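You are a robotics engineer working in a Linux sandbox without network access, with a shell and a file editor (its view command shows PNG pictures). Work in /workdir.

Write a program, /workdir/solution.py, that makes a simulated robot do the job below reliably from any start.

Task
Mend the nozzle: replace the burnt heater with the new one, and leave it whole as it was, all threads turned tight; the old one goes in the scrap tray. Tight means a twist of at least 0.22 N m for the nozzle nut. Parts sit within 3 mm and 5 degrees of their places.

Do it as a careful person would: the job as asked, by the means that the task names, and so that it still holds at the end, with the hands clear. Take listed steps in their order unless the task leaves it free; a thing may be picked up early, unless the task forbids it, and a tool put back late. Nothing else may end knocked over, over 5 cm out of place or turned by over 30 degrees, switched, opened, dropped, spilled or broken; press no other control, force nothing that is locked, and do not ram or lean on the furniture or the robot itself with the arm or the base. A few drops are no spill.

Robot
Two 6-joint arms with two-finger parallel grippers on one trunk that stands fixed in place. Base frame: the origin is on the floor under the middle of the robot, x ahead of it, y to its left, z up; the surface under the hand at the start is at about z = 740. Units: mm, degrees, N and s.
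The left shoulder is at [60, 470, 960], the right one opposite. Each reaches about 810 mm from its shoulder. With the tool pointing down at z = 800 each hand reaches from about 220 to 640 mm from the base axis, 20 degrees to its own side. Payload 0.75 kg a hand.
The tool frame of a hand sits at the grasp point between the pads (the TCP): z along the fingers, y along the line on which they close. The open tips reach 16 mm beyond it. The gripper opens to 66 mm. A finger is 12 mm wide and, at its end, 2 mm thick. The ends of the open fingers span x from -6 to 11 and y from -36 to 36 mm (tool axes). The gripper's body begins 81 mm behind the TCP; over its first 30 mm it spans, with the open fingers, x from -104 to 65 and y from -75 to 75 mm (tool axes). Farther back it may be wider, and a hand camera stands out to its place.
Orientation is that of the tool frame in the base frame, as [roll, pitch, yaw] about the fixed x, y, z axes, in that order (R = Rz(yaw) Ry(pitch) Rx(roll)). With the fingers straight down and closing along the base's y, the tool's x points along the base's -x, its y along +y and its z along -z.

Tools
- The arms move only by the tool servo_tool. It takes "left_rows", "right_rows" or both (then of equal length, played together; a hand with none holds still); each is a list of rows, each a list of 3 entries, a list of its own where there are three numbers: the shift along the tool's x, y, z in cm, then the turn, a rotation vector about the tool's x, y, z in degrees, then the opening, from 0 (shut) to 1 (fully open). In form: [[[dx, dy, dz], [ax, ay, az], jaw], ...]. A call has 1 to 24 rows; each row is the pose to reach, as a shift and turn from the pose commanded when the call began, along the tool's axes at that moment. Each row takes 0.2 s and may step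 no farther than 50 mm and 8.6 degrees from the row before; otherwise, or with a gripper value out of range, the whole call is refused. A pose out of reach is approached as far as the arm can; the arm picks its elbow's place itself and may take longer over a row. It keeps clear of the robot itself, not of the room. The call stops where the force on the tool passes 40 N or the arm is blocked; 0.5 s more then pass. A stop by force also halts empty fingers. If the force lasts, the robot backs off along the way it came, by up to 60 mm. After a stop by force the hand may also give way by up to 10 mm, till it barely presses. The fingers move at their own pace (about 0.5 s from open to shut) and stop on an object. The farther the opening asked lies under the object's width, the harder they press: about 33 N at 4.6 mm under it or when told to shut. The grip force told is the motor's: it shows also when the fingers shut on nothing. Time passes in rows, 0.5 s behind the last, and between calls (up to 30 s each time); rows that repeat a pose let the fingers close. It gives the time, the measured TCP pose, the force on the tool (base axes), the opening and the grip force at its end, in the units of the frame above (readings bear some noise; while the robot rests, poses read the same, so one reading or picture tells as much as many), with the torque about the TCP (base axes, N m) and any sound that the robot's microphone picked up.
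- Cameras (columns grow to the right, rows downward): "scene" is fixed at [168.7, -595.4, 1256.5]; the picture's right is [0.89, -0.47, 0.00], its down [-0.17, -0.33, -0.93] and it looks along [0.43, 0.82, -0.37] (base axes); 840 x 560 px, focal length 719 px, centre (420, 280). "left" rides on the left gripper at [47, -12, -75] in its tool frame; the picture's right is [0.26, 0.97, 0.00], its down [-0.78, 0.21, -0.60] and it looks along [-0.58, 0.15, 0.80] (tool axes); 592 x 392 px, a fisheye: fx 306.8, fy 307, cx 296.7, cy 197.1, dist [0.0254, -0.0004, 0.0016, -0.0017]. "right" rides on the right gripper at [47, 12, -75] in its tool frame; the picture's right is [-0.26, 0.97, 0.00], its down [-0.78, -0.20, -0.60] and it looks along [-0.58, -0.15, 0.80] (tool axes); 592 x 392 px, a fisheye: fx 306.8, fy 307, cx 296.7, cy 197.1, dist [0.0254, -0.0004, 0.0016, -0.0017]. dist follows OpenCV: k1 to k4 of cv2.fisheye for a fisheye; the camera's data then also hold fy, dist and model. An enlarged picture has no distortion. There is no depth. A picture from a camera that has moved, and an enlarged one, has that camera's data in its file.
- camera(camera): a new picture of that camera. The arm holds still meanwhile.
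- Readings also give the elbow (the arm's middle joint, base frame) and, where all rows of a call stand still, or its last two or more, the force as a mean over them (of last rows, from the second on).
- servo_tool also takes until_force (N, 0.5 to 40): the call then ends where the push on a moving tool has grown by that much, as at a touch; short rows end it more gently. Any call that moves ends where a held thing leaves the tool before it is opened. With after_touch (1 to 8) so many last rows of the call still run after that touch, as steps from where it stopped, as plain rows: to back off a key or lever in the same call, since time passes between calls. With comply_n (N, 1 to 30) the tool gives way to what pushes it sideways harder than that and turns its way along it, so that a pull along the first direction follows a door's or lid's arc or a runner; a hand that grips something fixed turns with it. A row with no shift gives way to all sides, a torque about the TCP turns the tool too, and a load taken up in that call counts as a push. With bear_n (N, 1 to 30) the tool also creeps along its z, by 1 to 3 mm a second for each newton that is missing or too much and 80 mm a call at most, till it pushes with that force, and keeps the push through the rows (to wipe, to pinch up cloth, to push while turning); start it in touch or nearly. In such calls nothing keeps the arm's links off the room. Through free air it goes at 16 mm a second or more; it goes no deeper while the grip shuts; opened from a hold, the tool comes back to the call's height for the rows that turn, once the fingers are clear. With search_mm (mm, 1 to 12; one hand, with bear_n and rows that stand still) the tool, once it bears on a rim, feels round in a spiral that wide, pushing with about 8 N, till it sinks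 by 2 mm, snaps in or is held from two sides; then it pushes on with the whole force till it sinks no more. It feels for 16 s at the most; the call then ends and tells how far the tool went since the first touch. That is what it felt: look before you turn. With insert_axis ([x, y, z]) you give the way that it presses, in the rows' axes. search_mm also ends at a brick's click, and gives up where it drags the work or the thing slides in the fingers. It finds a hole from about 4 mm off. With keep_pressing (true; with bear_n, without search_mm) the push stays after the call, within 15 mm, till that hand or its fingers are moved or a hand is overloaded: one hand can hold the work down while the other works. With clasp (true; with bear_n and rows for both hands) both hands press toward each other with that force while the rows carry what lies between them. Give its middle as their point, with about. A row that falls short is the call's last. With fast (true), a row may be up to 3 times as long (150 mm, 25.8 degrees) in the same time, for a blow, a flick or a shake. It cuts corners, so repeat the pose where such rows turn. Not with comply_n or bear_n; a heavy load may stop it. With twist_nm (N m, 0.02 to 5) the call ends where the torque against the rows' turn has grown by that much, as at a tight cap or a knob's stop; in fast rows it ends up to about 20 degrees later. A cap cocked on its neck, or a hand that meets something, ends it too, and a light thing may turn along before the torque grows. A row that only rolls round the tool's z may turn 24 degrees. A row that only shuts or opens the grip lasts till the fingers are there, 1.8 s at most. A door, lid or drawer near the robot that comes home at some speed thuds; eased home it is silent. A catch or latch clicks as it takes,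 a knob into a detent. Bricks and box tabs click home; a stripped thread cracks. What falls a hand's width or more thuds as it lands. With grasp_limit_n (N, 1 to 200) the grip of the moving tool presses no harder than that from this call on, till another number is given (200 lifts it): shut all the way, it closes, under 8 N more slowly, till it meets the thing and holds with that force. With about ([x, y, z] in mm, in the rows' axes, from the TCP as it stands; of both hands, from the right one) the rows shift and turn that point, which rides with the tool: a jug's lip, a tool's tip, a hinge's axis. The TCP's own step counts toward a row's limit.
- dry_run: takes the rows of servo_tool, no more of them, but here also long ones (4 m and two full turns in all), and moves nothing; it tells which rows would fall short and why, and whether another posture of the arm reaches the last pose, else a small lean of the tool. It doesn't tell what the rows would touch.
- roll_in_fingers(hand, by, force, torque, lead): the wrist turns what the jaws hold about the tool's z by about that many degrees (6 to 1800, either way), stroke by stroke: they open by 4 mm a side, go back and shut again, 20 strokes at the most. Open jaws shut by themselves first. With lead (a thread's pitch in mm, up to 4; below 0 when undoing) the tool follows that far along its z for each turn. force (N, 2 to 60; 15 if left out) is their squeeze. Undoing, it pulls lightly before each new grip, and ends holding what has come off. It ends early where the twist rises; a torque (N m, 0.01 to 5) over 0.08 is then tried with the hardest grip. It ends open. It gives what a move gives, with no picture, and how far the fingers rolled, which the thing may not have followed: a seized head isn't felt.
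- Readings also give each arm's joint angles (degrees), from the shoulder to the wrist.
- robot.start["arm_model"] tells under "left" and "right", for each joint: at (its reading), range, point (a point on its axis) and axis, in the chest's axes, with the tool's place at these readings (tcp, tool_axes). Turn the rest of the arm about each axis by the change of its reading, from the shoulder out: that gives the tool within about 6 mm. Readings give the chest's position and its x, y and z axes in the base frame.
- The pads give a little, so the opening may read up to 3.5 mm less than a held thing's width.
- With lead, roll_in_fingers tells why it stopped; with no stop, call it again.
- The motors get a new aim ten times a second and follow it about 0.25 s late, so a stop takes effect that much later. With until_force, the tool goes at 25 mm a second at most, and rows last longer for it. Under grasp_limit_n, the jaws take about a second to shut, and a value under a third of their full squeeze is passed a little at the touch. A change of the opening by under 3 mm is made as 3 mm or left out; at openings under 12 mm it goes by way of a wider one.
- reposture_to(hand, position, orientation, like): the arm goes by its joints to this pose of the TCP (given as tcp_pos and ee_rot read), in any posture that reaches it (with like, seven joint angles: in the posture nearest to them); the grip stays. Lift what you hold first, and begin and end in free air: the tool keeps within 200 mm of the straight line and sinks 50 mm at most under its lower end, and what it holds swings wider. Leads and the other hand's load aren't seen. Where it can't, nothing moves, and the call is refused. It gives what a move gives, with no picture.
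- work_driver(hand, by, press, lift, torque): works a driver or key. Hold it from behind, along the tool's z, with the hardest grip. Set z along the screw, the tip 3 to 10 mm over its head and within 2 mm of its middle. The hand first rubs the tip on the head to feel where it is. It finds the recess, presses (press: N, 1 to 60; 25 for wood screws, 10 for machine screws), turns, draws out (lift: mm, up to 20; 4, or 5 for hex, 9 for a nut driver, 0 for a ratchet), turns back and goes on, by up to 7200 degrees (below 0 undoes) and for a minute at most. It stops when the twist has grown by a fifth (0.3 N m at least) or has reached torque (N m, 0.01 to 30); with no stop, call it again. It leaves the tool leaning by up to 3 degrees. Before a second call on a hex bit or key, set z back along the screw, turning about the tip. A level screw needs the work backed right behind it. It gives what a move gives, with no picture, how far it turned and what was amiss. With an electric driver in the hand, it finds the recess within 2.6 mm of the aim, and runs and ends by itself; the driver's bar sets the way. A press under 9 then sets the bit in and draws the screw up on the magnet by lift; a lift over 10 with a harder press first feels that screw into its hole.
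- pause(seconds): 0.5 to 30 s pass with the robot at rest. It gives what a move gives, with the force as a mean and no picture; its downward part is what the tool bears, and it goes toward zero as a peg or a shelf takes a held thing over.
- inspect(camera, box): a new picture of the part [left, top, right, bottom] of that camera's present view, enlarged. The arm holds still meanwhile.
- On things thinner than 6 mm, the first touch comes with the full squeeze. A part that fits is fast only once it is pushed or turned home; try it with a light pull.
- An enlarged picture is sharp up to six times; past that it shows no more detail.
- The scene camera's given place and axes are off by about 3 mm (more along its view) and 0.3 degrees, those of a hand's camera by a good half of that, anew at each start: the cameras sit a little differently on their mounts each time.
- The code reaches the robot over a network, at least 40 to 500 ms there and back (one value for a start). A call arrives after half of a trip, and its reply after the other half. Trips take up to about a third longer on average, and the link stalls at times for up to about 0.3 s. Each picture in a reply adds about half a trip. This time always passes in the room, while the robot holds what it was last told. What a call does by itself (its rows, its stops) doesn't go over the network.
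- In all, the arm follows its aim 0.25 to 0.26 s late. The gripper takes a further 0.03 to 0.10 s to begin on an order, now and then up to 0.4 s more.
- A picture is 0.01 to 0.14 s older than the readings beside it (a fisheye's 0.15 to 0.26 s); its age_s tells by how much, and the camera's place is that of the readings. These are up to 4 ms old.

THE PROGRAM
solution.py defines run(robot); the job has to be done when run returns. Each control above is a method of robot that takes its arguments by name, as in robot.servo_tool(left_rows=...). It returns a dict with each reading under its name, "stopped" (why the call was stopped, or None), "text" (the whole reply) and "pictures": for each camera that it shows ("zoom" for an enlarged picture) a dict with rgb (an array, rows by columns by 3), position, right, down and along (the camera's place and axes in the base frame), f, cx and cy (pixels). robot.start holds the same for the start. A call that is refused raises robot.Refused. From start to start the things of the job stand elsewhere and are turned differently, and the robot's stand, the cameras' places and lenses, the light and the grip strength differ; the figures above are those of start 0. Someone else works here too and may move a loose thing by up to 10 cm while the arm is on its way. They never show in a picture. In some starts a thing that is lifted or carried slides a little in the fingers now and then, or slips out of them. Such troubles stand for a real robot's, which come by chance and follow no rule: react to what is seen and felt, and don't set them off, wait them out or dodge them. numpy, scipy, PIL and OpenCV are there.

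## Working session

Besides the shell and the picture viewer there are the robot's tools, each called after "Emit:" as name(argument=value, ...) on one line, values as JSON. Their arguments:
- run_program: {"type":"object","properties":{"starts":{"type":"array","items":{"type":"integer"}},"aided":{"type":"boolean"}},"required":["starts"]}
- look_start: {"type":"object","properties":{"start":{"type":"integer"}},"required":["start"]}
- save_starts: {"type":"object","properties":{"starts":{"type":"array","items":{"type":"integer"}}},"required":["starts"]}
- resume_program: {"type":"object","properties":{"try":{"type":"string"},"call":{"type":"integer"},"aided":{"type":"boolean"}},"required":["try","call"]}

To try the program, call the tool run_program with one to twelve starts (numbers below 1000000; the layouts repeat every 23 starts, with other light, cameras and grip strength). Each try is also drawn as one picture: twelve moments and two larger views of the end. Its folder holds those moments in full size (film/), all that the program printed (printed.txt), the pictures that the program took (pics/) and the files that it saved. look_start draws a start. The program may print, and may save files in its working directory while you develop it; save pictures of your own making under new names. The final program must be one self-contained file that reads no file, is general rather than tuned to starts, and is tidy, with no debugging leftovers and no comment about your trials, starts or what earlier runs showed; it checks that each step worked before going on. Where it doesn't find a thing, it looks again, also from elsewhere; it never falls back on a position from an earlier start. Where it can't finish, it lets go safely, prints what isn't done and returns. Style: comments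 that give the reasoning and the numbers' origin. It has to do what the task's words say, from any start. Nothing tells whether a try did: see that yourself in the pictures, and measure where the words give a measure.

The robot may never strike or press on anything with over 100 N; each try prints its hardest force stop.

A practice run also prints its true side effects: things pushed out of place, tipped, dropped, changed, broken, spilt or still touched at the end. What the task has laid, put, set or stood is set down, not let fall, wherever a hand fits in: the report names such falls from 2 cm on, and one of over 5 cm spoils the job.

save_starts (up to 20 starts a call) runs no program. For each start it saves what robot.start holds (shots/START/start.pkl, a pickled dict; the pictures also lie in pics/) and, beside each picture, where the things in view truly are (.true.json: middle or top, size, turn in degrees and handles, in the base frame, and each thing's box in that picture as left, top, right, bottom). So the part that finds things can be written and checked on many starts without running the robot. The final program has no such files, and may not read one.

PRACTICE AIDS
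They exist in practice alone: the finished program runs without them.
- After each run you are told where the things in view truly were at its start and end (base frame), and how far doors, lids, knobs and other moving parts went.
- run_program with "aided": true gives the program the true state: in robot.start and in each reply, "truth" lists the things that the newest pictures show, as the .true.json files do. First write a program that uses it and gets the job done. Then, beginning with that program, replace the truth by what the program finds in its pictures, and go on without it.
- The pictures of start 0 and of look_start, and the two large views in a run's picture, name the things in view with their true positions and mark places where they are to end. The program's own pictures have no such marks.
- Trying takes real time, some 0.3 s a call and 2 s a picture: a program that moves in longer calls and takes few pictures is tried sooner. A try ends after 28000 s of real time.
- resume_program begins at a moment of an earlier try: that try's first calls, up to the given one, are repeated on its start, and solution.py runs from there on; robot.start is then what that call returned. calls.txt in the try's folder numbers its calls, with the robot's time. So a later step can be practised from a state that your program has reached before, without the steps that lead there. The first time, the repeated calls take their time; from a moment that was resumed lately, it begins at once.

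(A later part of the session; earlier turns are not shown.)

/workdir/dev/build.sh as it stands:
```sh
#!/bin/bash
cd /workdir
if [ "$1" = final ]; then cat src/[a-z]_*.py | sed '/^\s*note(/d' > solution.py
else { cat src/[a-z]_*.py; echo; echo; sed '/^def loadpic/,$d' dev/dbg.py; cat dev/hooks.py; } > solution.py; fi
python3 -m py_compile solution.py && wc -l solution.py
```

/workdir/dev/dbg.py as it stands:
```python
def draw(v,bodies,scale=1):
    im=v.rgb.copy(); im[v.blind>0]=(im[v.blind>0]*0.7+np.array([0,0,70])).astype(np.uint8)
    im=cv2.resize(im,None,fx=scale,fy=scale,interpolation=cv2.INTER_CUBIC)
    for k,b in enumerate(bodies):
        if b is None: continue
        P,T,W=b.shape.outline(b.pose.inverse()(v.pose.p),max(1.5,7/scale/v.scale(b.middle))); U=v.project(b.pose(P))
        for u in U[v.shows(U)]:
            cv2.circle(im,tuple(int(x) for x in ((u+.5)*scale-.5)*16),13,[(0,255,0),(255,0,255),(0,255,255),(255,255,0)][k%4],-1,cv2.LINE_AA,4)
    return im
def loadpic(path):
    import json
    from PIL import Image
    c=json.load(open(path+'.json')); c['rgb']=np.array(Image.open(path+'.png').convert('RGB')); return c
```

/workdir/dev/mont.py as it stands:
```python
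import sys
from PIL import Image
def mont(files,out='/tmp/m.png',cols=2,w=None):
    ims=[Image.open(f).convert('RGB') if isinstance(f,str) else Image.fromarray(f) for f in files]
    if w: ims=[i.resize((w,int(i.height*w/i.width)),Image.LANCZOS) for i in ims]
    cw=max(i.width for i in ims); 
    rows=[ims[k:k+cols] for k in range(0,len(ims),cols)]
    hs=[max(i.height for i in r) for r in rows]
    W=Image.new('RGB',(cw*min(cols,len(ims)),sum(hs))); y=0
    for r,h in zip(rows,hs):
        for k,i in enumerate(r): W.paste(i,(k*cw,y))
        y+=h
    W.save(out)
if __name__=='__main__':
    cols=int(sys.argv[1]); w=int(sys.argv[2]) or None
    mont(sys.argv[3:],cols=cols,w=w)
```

Emit:
run_program(starts=[246,294,296,293,291,167], aided=true)

```text
start 246: the program ran to its end; ended at 275 s after 134 calls; force stops 0; side effects: none; picture: runs/050_start246/film.png
truly, at the start (base frame, mm): insulating ring middle [490.0, 200.0, 787.0], turned -90.0 degrees; new heater middle [575.0, 250.0, 771.0], turned -12.0 degrees; cover tube middle [490.0, 200.0, 825.0], turned -90.0 degrees; copper tip middle [490.0, 200.0, 877.0], turned -90.0 degrees; nozzle nut middle [490.0, 200.0, 872.0], turned -90.0 degrees; scrap top [560.0, -40.0, 744.0], turned -90.0 degrees; scrap tray middle [560.0, -40.0, 757.0], turned -90.0 degrees
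truly, at the end (base frame, mm): insulating ring middle [490.0, 200.0, 787.0], turned -90.0 degrees; new heater middle [575.0, 250.0, 771.0], turned -12.0 degrees; cover tube middle [490.0, 200.0, 825.0], turned -90.0 degrees; copper tip middle [490.0, 200.0, 877.0], turned -93.0 degrees; nozzle nut middle [459.0, 377.0, 753.0], turned -88.0 degrees; scrap top [560.0, -40.0, 744.0], turned -90.0 degrees
Trying again, since injected.
Trying again, since the hand can't set the nozzle nut down as it holds it.
Done: the heater is replaced and the nut is tight.

start 294: the program ran to its end; ended at 392 s after 184 calls; force stops 0; side effects: none; picture: runs/050_start294/film.png
truly, at the start (base frame, mm): insulating ring middle [490.0, 200.0, 787.0], turned -90.0 degrees; new heater middle [602.0, 165.0, 771.0], turned 176.0 degrees; cover tube middle [490.0, 200.0, 825.0], turned -90.0 degrees; copper tip middle [490.0, 200.0, 877.0], turned -90.0 degrees; nozzle nut middle [490.0, 200.0, 872.0], turned -90.0 degrees; scrap top [560.0, -40.0, 744.0], turned -90.0 degrees; scrap tray middle [560.0, -40.0, 757.0], turned -90.0 degrees
truly, at the end (base frame, mm): insulating ring middle [490.0, 200.0, 787.0], turned -90.0 degrees; new heater middle [602.0, 165.0, 771.0], turned 176.0 degrees; cover tube middle [490.0, 200.0, 825.0], turned -90.0 degrees; copper tip middle [490.0, 200.0, 877.0], turned -90.0 degrees; nozzle nut middle [365.0, 203.0, 753.0], turned 64.0 degrees; scrap top [560.0, -40.0, 744.0], turned -90.0 degrees
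Trying again, since injected.
Trying again, since injected.
Trying again, since the left arm did not get there (stopped in row 7 (left hand): the held thing left the tool; the commanded pose is now the measured one).
Trying again, since the nozzle nut does not come up.
Done: the heater is replaced and the nut is tight.

start 296: the program ran to its end; ended at 258 s after 121 calls; force stops 0; side effects: none; picture: runs/050_start296/film.png
truly, at the start (base frame, mm): insulating ring middle [540.0, 150.0, 787.0], turned -90.0 degrees; new heater middle [453.0, 108.0, 771.0], turned 4.0 degrees; cover tube middle [540.0, 150.0, 825.0], turned -90.0 degrees; copper tip middle [540.0, 150.0, 877.0], turned -90.0 degrees; nozzle nut middle [540.0, 150.0, 872.0], turned -90.0 degrees; scrap top [610.0, -90.0, 744.0], turned -90.0 degrees; geared core middle [410.0, 530.0, 780.0], turned -81.0 degrees; scrap tray middle [610.0, -90.0, 757.0], turned -90.0 degrees
truly, at the end (base frame, mm): insulating ring middle [540.0, 150.0, 787.0], turned -90.0 degrees; new heater middle [453.0, 108.0, 771.0], turned 4.0 degrees; cover tube middle [540.0, 150.0, 825.0], turned -90.0 degrees; copper tip middle [540.0, 150.0, 877.0], turned -90.0 degrees; nozzle nut middle [315.0, 157.0, 753.0], turned -110.0 degrees; scrap top [610.0, -90.0, 744.0], turned -90.0 degrees
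Trying again, since injected.
Trying again, since injected.
Done: the heater is replaced and the nut is tight.

start 293: the program ran to its end; ended at 304 s after 141 calls; force stops 0; side effects: none; picture: runs/050_start293/film.png
truly, at the start (base frame, mm): insulating ring middle [490.0, -100.0, 787.0], turned -90.0 degrees; new heater middle [617.0, 81.0, 771.0], turned 119.0 degrees; cover tube middle [490.0, -100.0, 825.0], turned -90.0 degrees; copper tip middle [490.0, -100.0, 877.0], turned -90.0 degrees; nozzle nut middle [490.0, -100.0, 872.0], turned -90.0 degrees; scrap top [560.0, -340.0, 744.0], turned -90.0 degrees; geared core middle [360.0, 280.0, 780.0], turned -81.0 degrees; scrap tray middle [560.0, -340.0, 757.0], turned -90.0 degrees
truly, at the end (base frame, mm): insulating ring middle [490.0, -100.0, 787.0], turned -90.0 degrees; new heater middle [617.0, 81.0, 771.0], turned 119.0 degrees; cover tube middle [490.0, -100.0, 825.0], turned -90.0 degrees; copper tip middle [490.0, -100.0, 877.0], turned -90.0 degrees; nozzle nut middle [374.0, -191.0, 753.0], turned -93.0 degrees; scrap top [560.0, -340.0, 744.0], turned -90.0 degrees; geared core middle [360.0, 280.0, 780.0], turned -81.0 degrees
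Trying again, since injected.
Trying again, since injected.
Done: the heater is replaced and the nut is tight.

start 291: the program ran to its end; ended at 314 s after 148 calls; force stops 0; side effects: none; picture: runs/050_start291/film.png
truly, at the start (base frame, mm): insulating ring middle [490.0, 100.0, 787.0], turned -90.0 degrees; new heater middle [392.0, 104.0, 771.0], turned 141.0 degrees; cover tube middle [490.0, 100.0, 825.0], turned -90.0 degrees; copper tip middle [490.0, 100.0, 877.0], turned -90.0 degrees; nozzle nut middle [490.0, 100.0, 872.0], turned -90.0 degrees; scrap top [560.0, -140.0, 744.0], turned -90.0 degrees; geared core middle [360.0, 480.0, 780.0], turned -81.0 degrees; tip holder middle [570.0, 470.0, 751.0], turned -90.0 degrees
truly, at the end (base frame, mm): insulating ring middle [490.0, 100.0, 787.0], turned -90.0 degrees; new heater middle [392.0, 104.0, 771.0], turned 141.0 degrees; cover tube middle [490.0, 100.0, 825.0], turned -90.0 degrees; copper tip middle [490.0, 100.0, 877.0], turned -90.0 degrees; nozzle nut middle [380.0, 199.0, 753.0], turned -87.0 degrees; scrap top [560.0, -140.0, 744.0], turned -90.0 degrees; geared core middle [360.0, 480.0, 780.0], turned -81.0 degrees
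Trying again, since injected.
Trying again, since injected.
Done: the heater is replaced and the nut is tight.

start 167: the program ran to its end; ended at 306 s after 170 calls; force stops 0; side effects: none; picture: runs/050_start167/film.png
truly, at the start (base frame, mm): insulating ring middle [490.0, 100.0, 787.0], turned -90.0 degrees; new heater middle [499.0, 280.0, 771.0], turned -139.0 degrees; cover tube middle [490.0, 100.0, 825.0], turned -90.0 degrees; copper tip middle [490.0, 100.0, 877.0], turned -90.0 degrees; nozzle nut middle [490.0, 100.0, 872.0], turned -90.0 degrees; scrap top [560.0, -140.0, 744.0], turned -90.0 degrees; scrap tray middle [560.0, -140.0, 757.0], turned -90.0 degrees; geared core middle [360.0, 480.0, 780.0], turned -81.0 degrees
truly, at the end (base frame, mm): insulating ring middle [490.0, 100.0, 787.0], turned -90.0 degrees; new heater middle [499.0, 280.0, 771.0], turned -139.0 degrees; cover tube middle [490.0, 100.0, 825.0], turned -90.0 degrees; copper tip middle [490.0, 100.0, 877.0], turned -82.0 degrees; nozzle nut middle [430.0, 348.0, 753.0], turned -62.0 degrees; scrap top [560.0, -140.0, 744.0], turned -90.0 degrees; geared core middle [360.0, 480.0, 780.0], turned -81.0 degrees
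Trying again, since injected.
Trying again, since the left arm did not get there (stopped in row 4 (left hand): the held thing left the tool; the commanded pose is now the measured one).
Trying again, since injected.
Done: the heater is replaced and the nut is tight.
```

```bash
cd /workdir && cp /tmp/final_042.py solution.py; for f in runs/050*/log.txt; do echo == $f; grep "NOTE stroke\|come up\|STOPPED\|INJECT\|on post nozzle nut\|TROUBLE" $f | sed -n '/INJECT/,$p' | cut -c1-130; done
```

```text
== runs/050_start167/log.txt
[225s #129] NOTE INJECT drop [ -0.22   1.42 145.14]
[228s #131] NOTE TROUBLE injected
[230s #133] STOPPED stopped in row 4 (left hand): the held thing left the tool; the commanded pose is now the measured one ['left_
[230s #133] NOTE TROUBLE the left arm did not get there (stopped in row 4 (left hand): the held thing left the tool; the commanded
[240s #141] NOTE on post nozzle nut 125.55
[269s #152] NOTE INJECT drop [ -0.58   1.17 142.35]
[272s #154] NOTE TROUBLE injected
== runs/050_start246/log.txt
[210s #98] NOTE INJECT drop [ -1.8    1.88 144.42]
[213s #100] NOTE TROUBLE injected
[220s #105] NOTE TROUBLE the hand can't set the nozzle nut down as it holds it
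== runs/050_start291/log.txt
[207s #97] NOTE INJECT drop [ -0.81   0.9  159.26]
[210s #99] NOTE TROUBLE injected
[219s #106] NOTE on post nozzle nut 125.36
[247s #117] NOTE INJECT drop [ -0.35   0.22 158.46]
[250s #119] NOTE TROUBLE injected
[260s #126] NOTE on post nozzle nut 125.46
== runs/050_start293/log.txt
[198s #92] NOTE INJECT drop [ -1.01  -0.12 160.75]
[201s #94] NOTE TROUBLE injected
[211s #101] NOTE on post nozzle nut 124.79
[238s #111] NOTE INJECT drop [ -0.48  -0.32 156.09]
[241s #113] NOTE TROUBLE injected
[251s #120] NOTE on post nozzle nut 124.80
== runs/050_start294/log.txt
[203s #95] NOTE INJECT drop [ -0.35  -0.3  147.66]
[207s #97] NOTE TROUBLE injected
[215s #104] NOTE on post nozzle nut 124.98
[243s #114] NOTE INJECT drop [ -0.24   0.25 143.59]
[246s #116] NOTE TROUBLE injected
[249s #118] STOPPED stopped in row 7 (left hand): the held thing left the tool; the commanded pose is now the measured one ['left_
[249s #118] NOTE TROUBLE the left arm did not get there (stopped in row 7 (left hand): the held thing left the tool; the commanded
[259s #126] NOTE on post nozzle nut 125.10
[290s #140] NOTE on post nozzle nut 125.38
[297s #143] NOTE on post nozzle nut 125.23
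[325s #155] NOTE stroke 0 [ -0.6   -0.48 146.21] 32.20 0.01
[337s #160] NOTE stroke 1 [ -0.8   -0.28 146.11] 32.20 0.02
[345s #165] NOTE TROUBLE the nozzle nut does not come up
== runs/050_start296/log.txt
[183s #85] NOTE INJECT drop [ -0.32   0.66 154.01]
[186s #87] NOTE TROUBLE injected
[195s #94] NOTE on post nozzle nut 124.88
[221s #104] NOTE INJECT drop [  0.32   1.06 144.94]
[224s #106] NOTE TROUBLE injected
```

```bash
cd /workdir && dev/build.sh final && python3 dev/lint.py; cp solution.py /tmp/final_051.py; rm -rf /tmp/src_051; cp -r src /tmp/src_051; md5sum solution.py
```

```text
1951 solution.py
unused def run
eddbdef52c76fed787a9f1caa07335db  solution.py
```

Emit:
run_program(starts=[310,311,312,313,314,315,316,317,318,319,320,321])

```text
start 310: the program ran to its end; ended at 895 s after 355 calls; force stops 0; side effects: none; picture: runs/051_start310/film.png
truly, at the start (base frame, mm): insulating ring middle [490.0, 100.0, 787.0], turned -90.0 degrees; new heater middle [422.0, 222.0, 771.0], turned -153.0 degrees; cover tube middle [490.0, 100.0, 825.0], turned -90.0 degrees; copper tip middle [490.0, 100.0, 877.0], turned -90.0 degrees; nozzle nut middle [490.0, 100.0, 872.0], turned -90.0 degrees; scrap top [560.0, -140.0, 744.0], turned -90.0 degrees; scrap tray middle [560.0, -140.0, 757.0], turned -90.0 degrees
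truly, at the end (base frame, mm): insulating ring middle [490.0, 100.0, 787.0], turned -89.0 degrees; new heater middle [490.0, 100.0, 823.0], turned -160.0 degrees; cover tube middle [491.0, 100.0, 825.0], turned -87.0 degrees; copper tip middle [490.0, 100.0, 877.0], turned -90.0 degrees; nozzle nut middle [490.0, 100.0, 872.0], turned -100.0 degrees; burnt heater middle [562.0, -137.0, 775.0], turned -132.0 degrees; scrap top [562.0, -139.0, 744.0], turned -90.0 degrees; geared core middle [360.0, 480.0, 780.0], turned -81.0 degrees
Done: the heater is replaced and the nut is tight.

start 311: the program ran to its end; ended at 856 s after 356 calls; force stops 0; side effects: none; picture: runs/051_start311/film.png
truly, at the start (base frame, mm): insulating ring middle [490.0, 200.0, 787.0], turned -90.0 degrees; new heater middle [588.0, 108.0, 771.0], turned -102.0 degrees; cover tube middle [490.0, 200.0, 825.0], turned -90.0 degrees; copper tip middle [490.0, 200.0, 877.0], turned -90.0 degrees; nozzle nut middle [490.0, 200.0, 872.0], turned -90.0 degrees; scrap top [560.0, -40.0, 744.0], turned -90.0 degrees; scrap tray middle [560.0, -40.0, 757.0], turned -90.0 degrees; geared core middle [360.0, 580.0, 780.0], turned -81.0 degrees
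truly, at the end (base frame, mm): insulating ring middle [490.0, 200.0, 787.0], turned -90.0 degrees; cover tube middle [491.0, 199.0, 825.0], turned -65.0 degrees; copper tip middle [490.0, 200.0, 877.0], turned -90.0 degrees; nozzle nut middle [490.0, 200.0, 872.0], turned -112.0 degrees; burnt heater middle [543.0, -9.0, 775.0], turned -83.0 degrees; scrap top [560.0, -40.0, 744.0], turned -90.0 degrees
Trying again, since the cover tube is not where it was.
Done: the heater is replaced and the nut is tight.

start 312: the program ran to its end; ended at 953 s after 362 calls; force stops 0; side effects: none; picture: runs/051_start312/film.png
truly, at the start (base frame, mm): insulating ring middle [490.0, 100.0, 787.0], turned -90.0 degrees; new heater middle [638.0, 84.0, 771.0], turned 33.0 degrees; cover tube middle [490.0, 100.0, 825.0], turned -90.0 degrees; copper tip middle [490.0, 100.0, 877.0], turned -90.0 degrees; nozzle nut middle [490.0, 100.0, 872.0], turned -90.0 degrees; scrap top [560.0, -140.0, 744.0], turned -90.0 degrees; scrap tray middle [560.0, -140.0, 757.0], turned -90.0 degrees; geared core middle [360.0, 480.0, 780.0], turned -81.0 degrees
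truly, at the end (base frame, mm): insulating ring middle [490.0, 100.0, 787.0], turned -90.0 degrees; cover tube middle [491.0, 100.0, 825.0], turned -87.0 degrees; copper tip middle [490.0, 100.0, 877.0], turned -90.0 degrees; nozzle nut middle [490.0, 100.0, 872.0], turned -104.0 degrees; burnt heater middle [562.0, -138.0, 775.0], turned -131.0 degrees; scrap top [561.0, -139.0, 744.0], turned -90.0 degrees; geared core middle [360.0, 480.0, 780.0], turned -81.0 degrees
Done: the heater is replaced and the nut is tight.

start 313: the program ran to its end; ended at 828 s after 373 calls; force stops 0; side effects: none; picture: runs/051_start313/film.png
truly, at the start (base frame, mm): insulating ring middle [490.0, 100.0, 787.0], turned -90.0 degrees; new heater middle [322.0, 102.0, 771.0], turned -42.0 degrees; cover tube middle [490.0, 100.0, 825.0], turned -90.0 degrees; copper tip middle [490.0, 100.0, 877.0], turned -90.0 degrees; nozzle nut middle [490.0, 100.0, 872.0], turned -90.0 degrees; scrap top [560.0, -140.0, 744.0], turned -90.0 degrees; geared core middle [360.0, 480.0, 780.0], turned -81.0 degrees; scrap tray middle [560.0, -140.0, 757.0], turned -90.0 degrees; tip holder middle [570.0, 470.0, 751.0], turned -90.0 degrees
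truly, at the end (base frame, mm): insulating ring middle [490.0, 100.0, 787.0], turned -90.0 degrees; new heater middle [490.0, 100.0, 823.0], turned -28.0 degrees; cover tube middle [491.0, 100.0, 825.0], turned -87.0 degrees; copper tip middle [490.0, 100.0, 877.0], turned -90.0 degrees; nozzle nut middle [490.0, 100.0, 872.0], turned -87.0 degrees; burnt heater middle [566.0, -138.0, 775.0], turned -131.0 degrees; scrap top [560.0, -140.0, 744.0], turned -90.0 degrees; geared core middle [360.0, 480.0, 780.0], turned -81.0 degrees
Done: the heater is replaced and the nut is tight.

start 314: the program ran to its end; ended at 731 s after 342 calls; force stops 0; side effects: none; picture: runs/051_start314/film.png
truly, at the start (base frame, mm): insulating ring middle [490.0, 100.0, 787.0], turned -90.0 degrees; new heater middle [392.0, 104.0, 771.0], turned 141.0 degrees; cover tube middle [490.0, 100.0, 825.0], turned -90.0 degrees; copper tip middle [490.0, 100.0, 877.0], turned -90.0 degrees; nozzle nut middle [490.0, 100.0, 872.0], turned -90.0 degrees; scrap top [560.0, -140.0, 744.0], turned -90.0 degrees; scrap tray middle [560.0, -140.0, 757.0], turned -90.0 degrees
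truly, at the end (base frame, mm): insulating ring middle [490.0, 100.0, 787.0], turned -90.0 degrees; new heater middle [490.0, 100.0, 823.0], turned -176.0 degrees; cover tube middle [490.0, 100.0, 825.0], turned -86.0 degrees; copper tip middle [490.0, 100.0, 877.0], turned -91.0 degrees; nozzle nut middle [490.0, 100.0, 872.0], turned -100.0 degrees; burnt heater middle [559.0, -137.0, 775.0], turned -134.0 degrees; scrap top [560.0, -140.0, 744.0], turned -90.0 degrees; geared core middle [360.0, 480.0, 780.0], turned -81.0 degrees
Done: the heater is replaced and the nut is tight.

start 315: the program ran to its end; ended at 677 s after 298 calls; force stops 0; side effects: none; picture: runs/051_start315/film.png
truly, at the start (base frame, mm): insulating ring middle [490.0, 200.0, 787.0], turned -90.0 degrees; new heater middle [575.0, 250.0, 771.0], turned -12.0 degrees; cover tube middle [490.0, 200.0, 825.0], turned -90.0 degrees; copper tip middle [490.0, 200.0, 877.0], turned -90.0 degrees; nozzle nut middle [490.0, 200.0, 872.0], turned -90.0 degrees; scrap top [560.0, -40.0, 744.0], turned -90.0 degrees; scrap tray middle [560.0, -40.0, 757.0], turned -90.0 degrees; geared core middle [360.0, 580.0, 780.0], turned -81.0 degrees
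truly, at the end (base frame, mm): insulating ring middle [490.0, 200.0, 787.0], turned -90.0 degrees; new heater middle [490.0, 200.0, 823.0], turned 11.0 degrees; cover tube middle [491.0, 200.0, 825.0], turned -89.0 degrees; copper tip middle [490.0, 200.0, 877.0], turned -90.0 degrees; nozzle nut middle [490.0, 200.0, 872.0], turned -89.0 degrees; burnt heater middle [545.0, -10.0, 775.0], turned -87.0 degrees; scrap top [560.0, -40.0, 744.0], turned -90.0 degrees
Done: the heater is replaced and the nut is tight.

start 316: the program ran to its end; ended at 754 s after 322 calls; force stops 0; side effects: none; picture: runs/051_start316/film.png
truly, at the start (base frame, mm): insulating ring middle [490.0, -100.0, 787.0], turned -90.0 degrees; new heater middle [617.0, 81.0, 771.0], turned 119.0 degrees; cover tube middle [490.0, -100.0, 825.0], turned -90.0 degrees; copper tip middle [490.0, -100.0, 877.0], turned -90.0 degrees; nozzle nut middle [490.0, -100.0, 872.0], turned -90.0 degrees; scrap top [560.0, -340.0, 744.0], turned -90.0 degrees; geared core middle [360.0, 280.0, 780.0], turned -81.0 degrees; tip holder middle [570.0, 270.0, 751.0], turned -90.0 degrees
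truly, at the end (base frame, mm): insulating ring middle [490.0, -100.0, 787.0], turned -90.0 degrees; new heater middle [490.0, -100.0, 823.0], turned 3.0 degrees; cover tube middle [490.0, -99.0, 825.0], turned -94.0 degrees; copper tip middle [490.0, -100.0, 877.0], turned -90.0 degrees; nozzle nut middle [490.0, -100.0, 872.0], turned -113.0 degrees; burnt heater middle [566.0, -337.0, 775.0], turned -120.0 degrees; scrap top [560.0, -340.0, 744.0], turned -90.0 degrees; geared core middle [360.0, 280.0, 780.0], turned -81.0 degrees
Done: the heater is replaced and the nut is tight.

start 317: the program ran to its end; ended at 669 s after 302 calls; force stops 0; side effects: none; picture: runs/051_start317/film.png
truly, at the start (base frame, mm): insulating ring middle [490.0, 200.0, 787.0], turned -90.0 degrees; new heater middle [602.0, 166.0, 771.0], turned 176.0 degrees; cover tube middle [490.0, 200.0, 825.0], turned -90.0 degrees; copper tip middle [490.0, 200.0, 877.0], turned -90.0 degrees; nozzle nut middle [490.0, 200.0, 872.0], turned -90.0 degrees; scrap top [560.0, -40.0, 744.0], turned -90.0 degrees; scrap tray middle [560.0, -40.0, 757.0], turned -90.0 degrees
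truly, at the end (base frame, mm): insulating ring middle [490.0, 200.0, 787.0], turned -90.0 degrees; new heater middle [490.0, 200.0, 823.0], turned 172.0 degrees; cover tube middle [491.0, 200.0, 825.0], turned -84.0 degrees; copper tip middle [490.0, 200.0, 877.0], turned -91.0 degrees; nozzle nut middle [490.0, 200.0, 872.0], turned -130.0 degrees; burnt heater middle [548.0, -9.0, 775.0], turned -86.0 degrees; scrap top [560.0, -40.0, 744.0], turned -90.0 degrees
Done: the heater is replaced and the nut is tight.

start 318: the program ran to its end; ended at 773 s after 369 calls; force stops 0; side effects: none; picture: runs/051_start318/film.png
truly, at the start (base frame, mm): insulating ring middle [490.0, 200.0, 787.0], turned -90.0 degrees; new heater middle [587.0, 114.0, 771.0], turned 99.0 degrees; cover tube middle [490.0, 200.0, 825.0], turned -90.0 degrees; copper tip middle [490.0, 200.0, 877.0], turned -90.0 degrees; nozzle nut middle [490.0, 200.0, 872.0], turned -90.0 degrees; scrap top [560.0, -40.0, 744.0], turned -90.0 degrees; scrap tray middle [560.0, -40.0, 757.0], turned -90.0 degrees
truly, at the end (base frame, mm): insulating ring middle [490.0, 200.0, 787.0], turned -90.0 degrees; cover tube middle [491.0, 199.0, 825.0], turned -119.0 degrees; copper tip middle [490.0, 200.0, 877.0], turned -90.0 degrees; nozzle nut middle [490.0, 200.0, 872.0], turned -123.0 degrees; burnt heater middle [565.0, -10.0, 775.0], turned -127.0 degrees; scrap top [560.0, -40.0, 744.0], turned -90.0 degrees
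Trying again, since the burnt heater is not where it was.
Trying again, since the cover tube is not where it was.
Trying again, since the left arm did not get there (stopped in row 7 (left hand): the held thing left the tool; the commanded pose is now the measured one).
Done: the heater is replaced and the nut is tight.

start 319: the program ran to its end; ended at 835 s after 348 calls; force stops 0; side effects: none; picture: runs/051_start319/film.png
truly, at the start (base frame, mm): insulating ring middle [540.0, 150.0, 787.0], turned -90.0 degrees; new heater middle [453.0, 108.0, 771.0], turned 4.0 degrees; cover tube middle [540.0, 150.0, 825.0], turned -90.0 degrees; copper tip middle [540.0, 150.0, 877.0], turned -90.0 degrees; nozzle nut middle [540.0, 150.0, 872.0], turned -90.0 degrees; scrap top [610.0, -90.0, 744.0], turned -90.0 degrees; geared core middle [410.0, 530.0, 780.0], turned -81.0 degrees; scrap tray middle [610.0, -90.0, 757.0], turned -90.0 degrees
truly, at the end (base frame, mm): insulating ring middle [540.0, 150.0, 787.0], turned -90.0 degrees; new heater middle [540.0, 150.0, 823.0], turned 31.0 degrees; cover tube middle [541.0, 150.0, 825.0], turned -89.0 degrees; copper tip middle [540.0, 150.0, 877.0], turned -89.0 degrees; nozzle nut middle [540.0, 150.0, 872.0], turned -107.0 degrees; burnt heater middle [599.0, -89.0, 775.0], turned -139.0 degrees; scrap top [610.0, -89.0, 744.0], turned -90.0 degrees
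Done: the heater is replaced and the nut is tight.

start 320: the program ran to its end; ended at 402 s after 190 calls; force stops 0; side effects: hn nut is still touched; picture: runs/051_start320/film.png
truly, at the start (base frame, mm): insulating ring middle [490.0, 200.0, 787.0], turned -90.0 degrees; new heater middle [587.0, 155.0, 771.0], turned -157.0 degrees; cover tube middle [490.0, 200.0, 825.0], turned -90.0 degrees; copper tip middle [490.0, 200.0, 877.0], turned -90.0 degrees; nozzle nut middle [490.0, 200.0, 872.0], turned -90.0 degrees; scrap top [560.0, -40.0, 744.0], turned -90.0 degrees; scrap tray middle [560.0, -40.0, 757.0], turned -90.0 degrees
truly, at the end (base frame, mm): insulating ring middle [490.0, 200.0, 787.0], turned -90.0 degrees; new heater middle [587.0, 155.0, 771.0], turned -157.0 degrees; cover tube middle [490.0, 200.0, 825.0], turned -90.0 degrees; copper tip middle [490.0, 200.0, 877.0], turned -90.0 degrees; nozzle nut middle [188.0, 104.0, 761.0], turned -66.0 degrees; scrap top [560.0, -40.0, 744.0], turned -90.0 degrees; scrap tray middle [560.0, -40.0, 757.0], turned -90.0 degrees
 as the arm can: row 1 (row 1: the arm would meet the robot's body; short by 7.0 mm and 1.0 degrees)).
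Trying again, since the left arm did not get there (left hand out of reach, approached as far as the arm can: row 1 (row 1: the arm would meet the robot's body; short by 7.0 mm and 1.0 degrees)).
Trying again, since the left arm did not get there (left hand out of reach, approached as far as the arm can: row 1 (row 1: the arm would meet the robot's body; short by 6.0 mm and 1.0 degrees)).
Trying again, since the left arm did not get there (left hand out of reach, approached as far as the arm can: row 1 (row 1: the arm would meet the robot's body; short by 7.0 mm and 1.0 degrees)).
Trying again, since the left arm did not get there (left hand out of reach, approached as far as the arm can: row 1 (row 1: the arm would meet the robot's body; short by 7.0 mm and 1.0 degrees)).
Trying again, since the left arm did not get there (left hand out of reach, approached as far as the arm can: row 1 (row 1: the arm would meet the robot's body; short by 7.0 mm and 1.0 degrees)).
Trying again, since the left arm did not get there (left hand out of reach, approached as far as the arm can: row 1 (row 1: the arm would meet the robot's body; short by 6.0 mm and 1.0 degrees)).
Trying again, since the left arm did not get there (left hand out of reach, approached as far as the arm can: row 1 (row 1: the arm would meet the robot's body; short by 7.0 mm and 1.0 degrees)).
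Stopped, since the nozzle nut could not be brought to its place. Not done: take the nut off; take the cover off; put the burnt heater in the tray; fit the new heater; fit the cover; put the nut on; tighten the nut; have the tip in its seat.
Trying again, since the left arm did not get there (left hand out of reach, approached as far as the arm can: row 1 (row 1: the arm would meet the robot's body; short by 7.0 mm and 1.0 degrees)).
Trying again, since the left arm did not get there (left hand out of reach, approached as far as the arm can: row 1 (row 1: the arm would meet the robot's body; short by 7.0 mm and 1.0 degrees)).
Trying again, since the left arm did not get there (left hand out of reach, approached as far as the arm can: row 1 (row 1: the arm would meet the robot's body; short by 7.0 mm and 1.0 degrees)).
Trying again, since the left arm did not get there (left hand out of reach, approached as far as the arm can: row 1 (row 1: the arm would meet the robot's body; short by 6.0 mm and 1.0 degrees)).

start 321: the program ran to its end; ended at 890 s after 398 calls; force stops 0; side effects: none; picture: runs/051_start321/film.png
truly, at the start (base frame, mm): insulating ring middle [490.0, 100.0, 787.0], turned -90.0 degrees; new heater middle [408.0, 94.0, 771.0], turned 12.0 degrees; cover tube middle [490.0, 100.0, 825.0], turned -90.0 degrees; copper tip middle [490.0, 100.0, 877.0], turned -90.0 degrees; nozzle nut middle [490.0, 100.0, 872.0], turned -90.0 degrees; scrap top [560.0, -140.0, 744.0], turned -90.0 degrees; scrap tray middle [560.0, -140.0, 757.0], turned -90.0 degrees; geared core middle [360.0, 480.0, 780.0], turned -81.0 degrees
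truly, at the end (base frame, mm): insulating ring middle [490.0, 100.0, 787.0], turned -90.0 degrees; new heater middle [490.0, 100.0, 823.0], turned -85.0 degrees; cover tube middle [491.0, 100.0, 825.0], turned -74.0 degrees; copper tip middle [490.0, 100.0, 877.0], turned -89.0 degrees; nozzle nut middle [490.0, 100.0, 872.0], turned -115.0 degrees; burnt heater middle [562.0, -139.0, 775.0], turned -132.0 degrees; scrap top [560.0, -140.0, 744.0], turned -90.0 degrees; geared core middle [360.0, 480.0, 780.0], turned -81.0 degrees
Done: the heater is replaced and the nut is tight.
```

```bash
cd /workdir && head -8 runs/051_start320/printed.txt | cut -c1-260; sed -n 84,170p runs/051_start320/calls.txt | awk '{printf "%s:%s:%s  ", $1, $2, substr($4,1,4)}'; echo; ls runs/051_start320/pics/*.png | xargs -n1 basename | tail -24 | tr '\n' ' '; cd runs/051_start320/pics; python3 /workdir/dev/mont.py 4 350 $(ls *.png | tail -8) ../film/$(ls ../film | tail -1)
```

```text
Trying again, since the left arm did not get there (stopped in row 12 (left hand): the held thing left the tool; the commanded pose is now the measured one).
Trying again, since the left arm did not get there (left hand out of reach, approached as far as the arm can: row 4 (row 4: the arm would meet the robot's body; short by 9.0 mm and 0.0 degrees)).
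Trying again, since the left arm did not get there (left hand out of reach, approached as far as the arm can: row 1 (row 1: the arm would meet the robot's body; short by 7.0 mm and 1.0 degrees)).
Trying again, since the left arm did not get there (left hand out of reach, approached as far as the arm can: row 1 (row 1: the arm would meet the robot's body; short by 7.0 mm and 1.0 degrees)).
Trying again, since the left arm did not get there (left hand out of reach, approached as far as the arm can: row 1 (row 1: the arm would meet the robot's body; short by 7.0 mm and 1.0 degrees)).
Trying again, since the left arm did not get there (left hand out of reach, approached as far as the arm can: row 1 (row 1: the arm would meet the robot's body; short by 7.0 mm and 1.0 degrees)).
Trying again, since the left arm did not get there (left hand out of reach, approached as far as the arm can: row 1 (row 1: the arm would meet the robot's body; short by 7.0 mm and 1.0 degrees)).
Trying again, since the left arm did not get there (left hand out of reach, approached as far as the arm can: row 1 (row 1: the arm would meet the robot's body; short by 6.0 mm and 1.0 degrees)).
84:205.5:insp  85:207.4:insp  86:208.9:insp  87:211.4:insp  88:212.6:insp  89:214.2:insp  90:217.1:insp  91:218.6:insp  92:219.6:insp  93:220.9:insp  94:223.0:insp  95:224.6:insp  96:228.3:serv  97:228.6:came  98:229.2:insp  99:231.5:insp  100:235.3:insp  101:237.5:insp  102:239.4:insp  103:241.2:insp  104:243.4:insp  105:244.6:insp  106:246.4:insp  107:249.0:insp  108:250.1:insp  109:251.3:insp  110:252.2:insp  111:260.9:serv  112:266.4:serv  113:266.7:insp  114:274.6:serv  115:280.2:serv  116:281.2:serv  117:281.6:came  118:285.0:serv  119:286.1:repo  120:290.3:serv  121:290.6:insp  122:293.7:insp  123:302.0:serv  124:302.3:came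  125:305.9:serv  126:306.3:came  127:309.9:serv  128:310.9:repo  129:315.5:serv  130:315.9:came  131:319.5:serv  132:319.8:came  133:322.2:serv  134:322.6:came  135:326.2:serv  136:326.5:came  137:332.9:serv  138:338.6:serv  139:340.5:serv  140:340.8:insp  141:344.6:serv  142:344.9:insp  143:351.9:serv  144:353.3:serv  145:355.1:serv  146:356.7:serv  147:357.8:serv  148:358.8:serv  149:359.8:serv  150:360.8:serv  151:361.8:serv  152:362.9:serv  153:363.9:serv  154:364.9:serv  155:365.9:serv  156:366.9:serv  157:367.9:serv  158:369.0:serv  159:370.0:serv  160:371.0:serv  161:372.0:serv  162:373.0:serv  163:374.0:serv  164:375.1:serv  165:376.1:serv  166:377.1:serv  167:378.1:serv  168:379.1:serv  169:380.1:serv  170:381.2:serv  
125_zoom.png 126_zoom.png 127_zoom.png 128_zoom.png 129_zoom.png 131_zoom.png 132_zoom.png 133_zoom.png 134_zoom.png 135_zoom.png 136_zoom.png 137_zoom.png 141_zoom.png 146_left.png 150_zoom.png 151_zoom.png 154_right.png 156_right.png 160_left.png 163_left.png 165_left.png 167_left.png 172_zoom.png 174_zoom.png 
```

View /tmp/m.png

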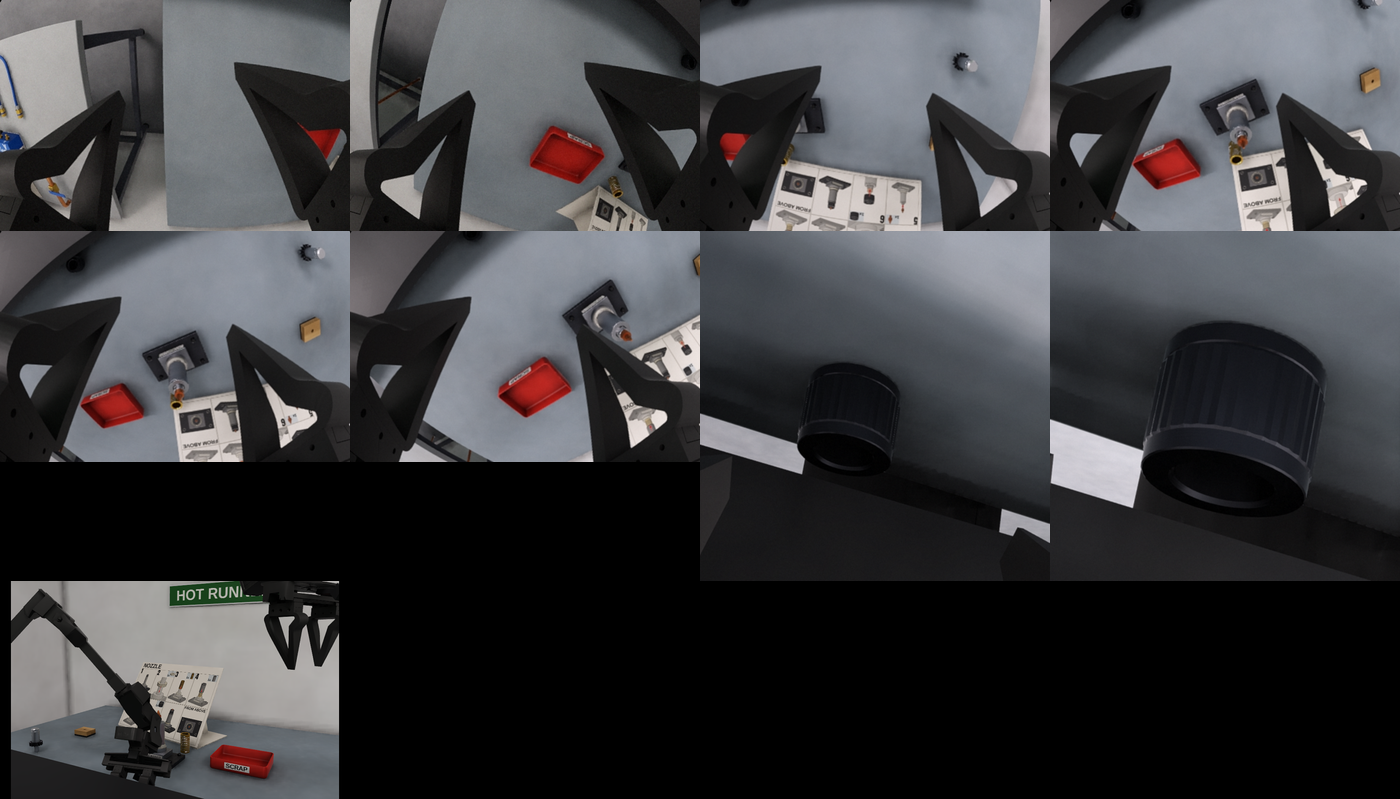

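View /workdir/runs/051_start320/film.png

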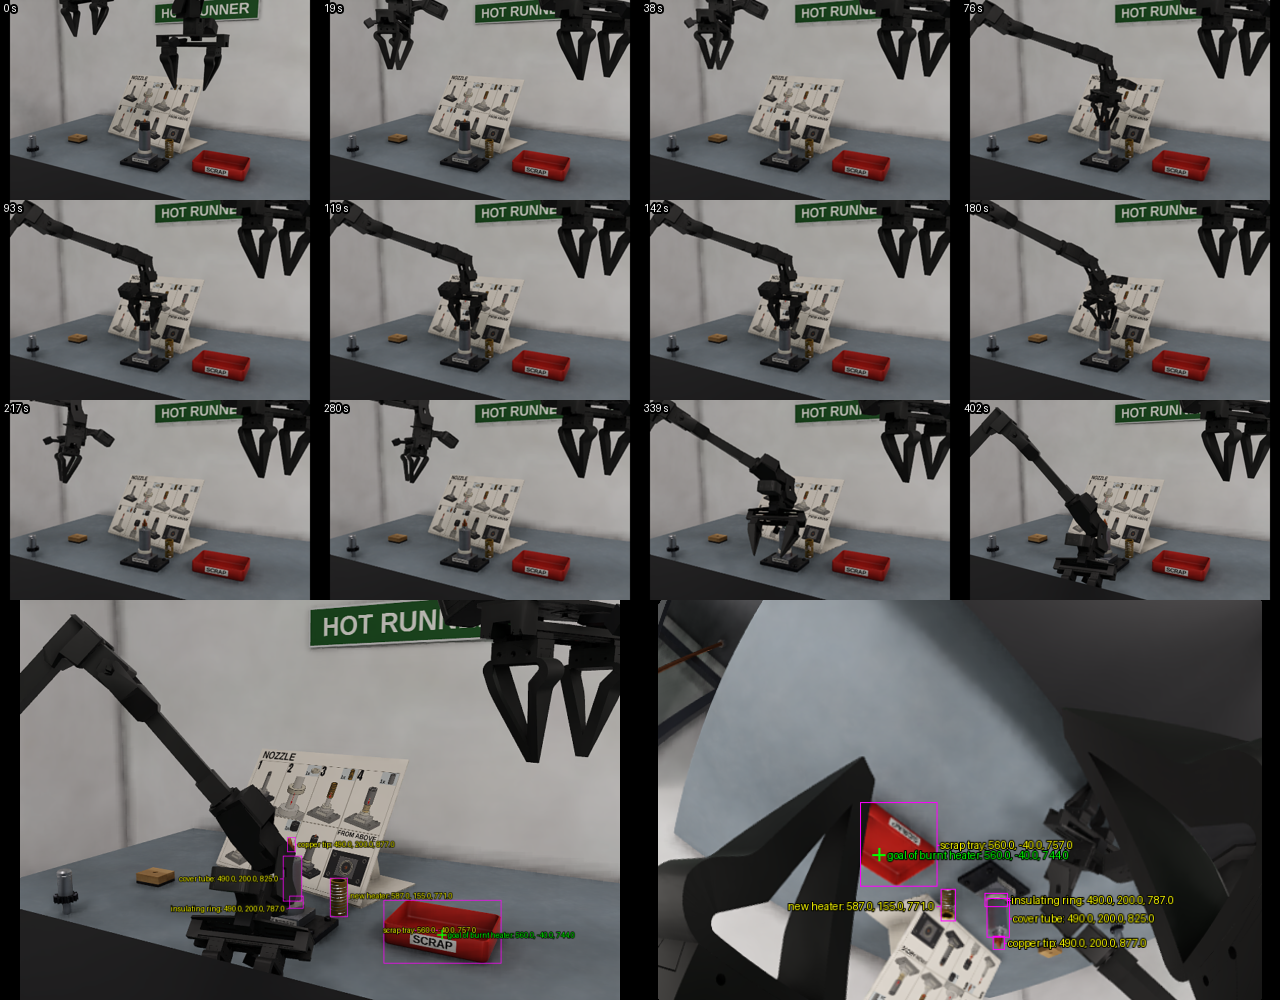

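```bash
cd /workdir && cat > solution.py <<'EOF'
import numpy as np
from scipy.spatial.transform import Rotation
def run(robot):
    r = robot.start
    R = Rotation.from_euler("xyz", r["left_ee_rot"], degrees=True).as_matrix()
    print(r["left_tcp_pos"], R[:, 2].round(2), R[:, 1].round(2), r["left_opening"])
    def rows(*shifts): return [[(R.T @ np.array(s) / 10).tolist(), [0, 0, 0], 0] for s in shifts]
    for s in ([0, 0, 0], [0, 0, 20], [5, 0, 0], [10, 0, 0], [20, 0, 0], [10, 0, 40], [20, 0, 40], [30, 0, 40]):
        t = robot.dry_run(left_rows=rows(s))["text"]
        print(s, [l[:150] for l in t.splitlines() if "short" in l])
    for s in ([30, 0, 0], [0, 0, 0], [0, 0, 45]):
        r = robot.servo_tool(left_rows=rows(s, s))
        print(s, r["left_tcp_pos"], r["stopped"], [l[:150] for l in r["text"].splitlines() if "short" in l])
EOF
```

```text
(no output)
```

Emit:
resume_program(try="051_start320", call=147, aided=true)

```text
start 320: the program ran to its end; ended at 364 s after 11 calls; force stops 0; side effects: hn nut is still touched; picture: runs/052_start320/film.png
truly, at the start (base frame, mm): insulating ring middle [490.0, 200.0, 787.0], turned -90.0 degrees; new heater middle [587.0, 155.0, 771.0], turned -157.0 degrees; cover tube middle [490.0, 200.0, 825.0], turned -90.0 degrees; copper tip middle [490.0, 200.0, 877.0], turned -90.0 degrees; nozzle nut middle [490.0, 200.0, 872.0], turned -90.0 degrees; scrap top [560.0, -40.0, 744.0], turned -90.0 degrees; scrap tray middle [560.0, -40.0, 757.0], turned -90.0 degrees
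truly, at the end (base frame, mm): insulating ring middle [490.0, 200.0, 787.0], turned -90.0 degrees; new heater middle [587.0, 155.0, 771.0], turned -157.0 degrees; cover tube middle [490.0, 200.0, 825.0], turned -90.0 degrees; copper tip middle [490.0, 200.0, 877.0], turned -90.0 degrees; nozzle nut middle [216.0, 105.0, 805.0], turned -66.0 degrees; scrap top [560.0, -40.0, 744.0], turned -90.0 degrees; scrap tray middle [560.0, -40.0, 757.0], turned -90.0 degrees
[186.6, 111.5, 759.2] [-0.7  -0.08 -0.71] [ 0.14 -0.99 -0.03] 32.5
[0, 0, 0] []
[0, 0, 20] ["left hand would fall short: row 1 (row 1: the arm would meet the robot's body; short by 20.0 mm and 0.0 degrees; no clear posture reaches the last pos"]
[5, 0, 0] []
[10, 0, 0] []
[20, 0, 0] []
[10, 0, 40] ["left hand would fall short: row 1 (row 1: the arm would meet the robot's body; short by 42.0 mm and 0.0 degrees; another posture of the arm reaches th"]
[20, 0, 40] []
[30, 0, 40] []
[30, 0, 0] [215.4, 110.7, 772.1] None []
[0, 0, 0] [216.1, 109.9, 772.6] None []
[0, 0, 45] [215.0, 110.9, 805.7] None []
```

Emit:
resume_program(try="051_start320", call=145, aided=true)

```text
start 320: the program ran to its end; ended at 361 s after 11 calls; force stops 0; side effects: hn nut is still touched; picture: runs/053_start320/film.png
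truly, at the start (base frame, mm): insulating ring middle [490.0, 200.0, 787.0], turned -90.0 degrees; new heater middle [587.0, 155.0, 771.0], turned -157.0 degrees; cover tube middle [490.0, 200.0, 825.0], turned -90.0 degrees; copper tip middle [490.0, 200.0, 877.0], turned -90.0 degrees; nozzle nut middle [490.0, 200.0, 872.0], turned -90.0 degrees; scrap top [560.0, -40.0, 744.0], turned -90.0 degrees; scrap tray middle [560.0, -40.0, 757.0], turned -90.0 degrees
truly, at the end (base frame, mm): insulating ring middle [490.0, 200.0, 787.0], turned -90.0 degrees; new heater middle [587.0, 155.0, 771.0], turned -157.0 degrees; cover tube middle [490.0, 200.0, 825.0], turned -90.0 degrees; copper tip middle [490.0, 200.0, 877.0], turned -90.0 degrees; nozzle nut middle [213.0, 109.0, 784.0], turned -66.0 degrees; scrap top [560.0, -40.0, 744.0], turned -90.0 degrees; scrap tray middle [560.0, -40.0, 757.0], turned -90.0 degrees
[186.9, 111.0, 753.6] [-0.7  -0.08 -0.71] [ 0.15 -0.99 -0.03] 32.5
[0, 0, 0] []
[0, 0, 20] ["left hand would fall short: row 1 (row 1: the arm would meet the robot's body; short by 13.0 mm and 0.0 degrees; no clear posture reaches the last pos"]
[5, 0, 0] []
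[10, 0, 0] []
[20, 0, 0] []
[10, 0, 40] ["left hand would fall short: row 1 (row 1: the arm would meet the robot's body; short by 20.0 mm and 0.0 degrees; another posture of the arm reaches th"]
[20, 0, 40] []
[30, 0, 40] []
[30, 0, 0] [210.9, 111.2, 753.5] None []
[0, 0, 0] [211.1, 111.1, 753.5] None []
[0, 0, 45] [211.5, 115.4, 784.8] None []
```

```bash
cd /workdir && cp /tmp/final_051.py solution.py; cat dev/e20.py
```

```text
# the new heater is left by the deck, in several postures, and fetched again
def _run(robot):
    job = Job(robot); job.survey()
    rng = np.random.default_rng(int(np.asarray(robot.start['pictures']['scene']['rgb']).astype(np.int64).sum()))
    shape = NEW_HEATER
    for k in range(3):
        try:
            body = job.locate(shape)
            carry = job.next_carry(body, job.parking(shape))
            job.use(carry.arm); job.take(carry.body, carry.grip, carry.line); arm = job.arm
        except Trouble as t:
            note('SETUP failed', t); job.recover(); continue
        y = np.sign(arm.shoulder[1]) * rng.uniform(-60, 340); x = rng.uniform(200, 245)
        lean, a = (0, 0) if rng.random() < 0.25 else (38, rng.uniform(0, 360))
        for x in np.arange(x, 330, 5):
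            place = standing(shape, [x, y]).turned(turn(turn(Z, a) @ Y, lean)).shifted((8 if lean else 5) * Z)
            tools = [tool_for(place, arm.held, line) for line in (-Y, Y)]
            tools = [t for t in tools if arm.reaches(t, 3) and arm.reaches(t.shifted(90 * Z + 30 * X), 0)]
            if tools:
                with another_try():
                    job.travel(tools[0].shifted(90 * Z + 30 * X))
                    if arm.is_allowed(tools[0].shifted(-3 * X)): break
        with another_try():
            arm.move(tools[0].shifted(10 * Z), tools[0], pace=10)
        note('INJECT drop', shape.name, arm.load().middle, arm.load().pose.axis)
        job.last_place[shape] = arm.load().middle; arm.held = None
        arm.set_jaw(2 * shape.radius + 12)
        with another_try(): arm.move(backed(arm.pose))
        try:
            job.bring(shape, job.parking, lambda body: is_upright(body) and body.middle[0] > 290)
            print('round', k, 'OK'); note('ROUND OK')
        except Trouble as t:
            print('round', k, 'FAILED', t); note('ROUND FAILED', t); break
    job.recover(); job.rest()
```

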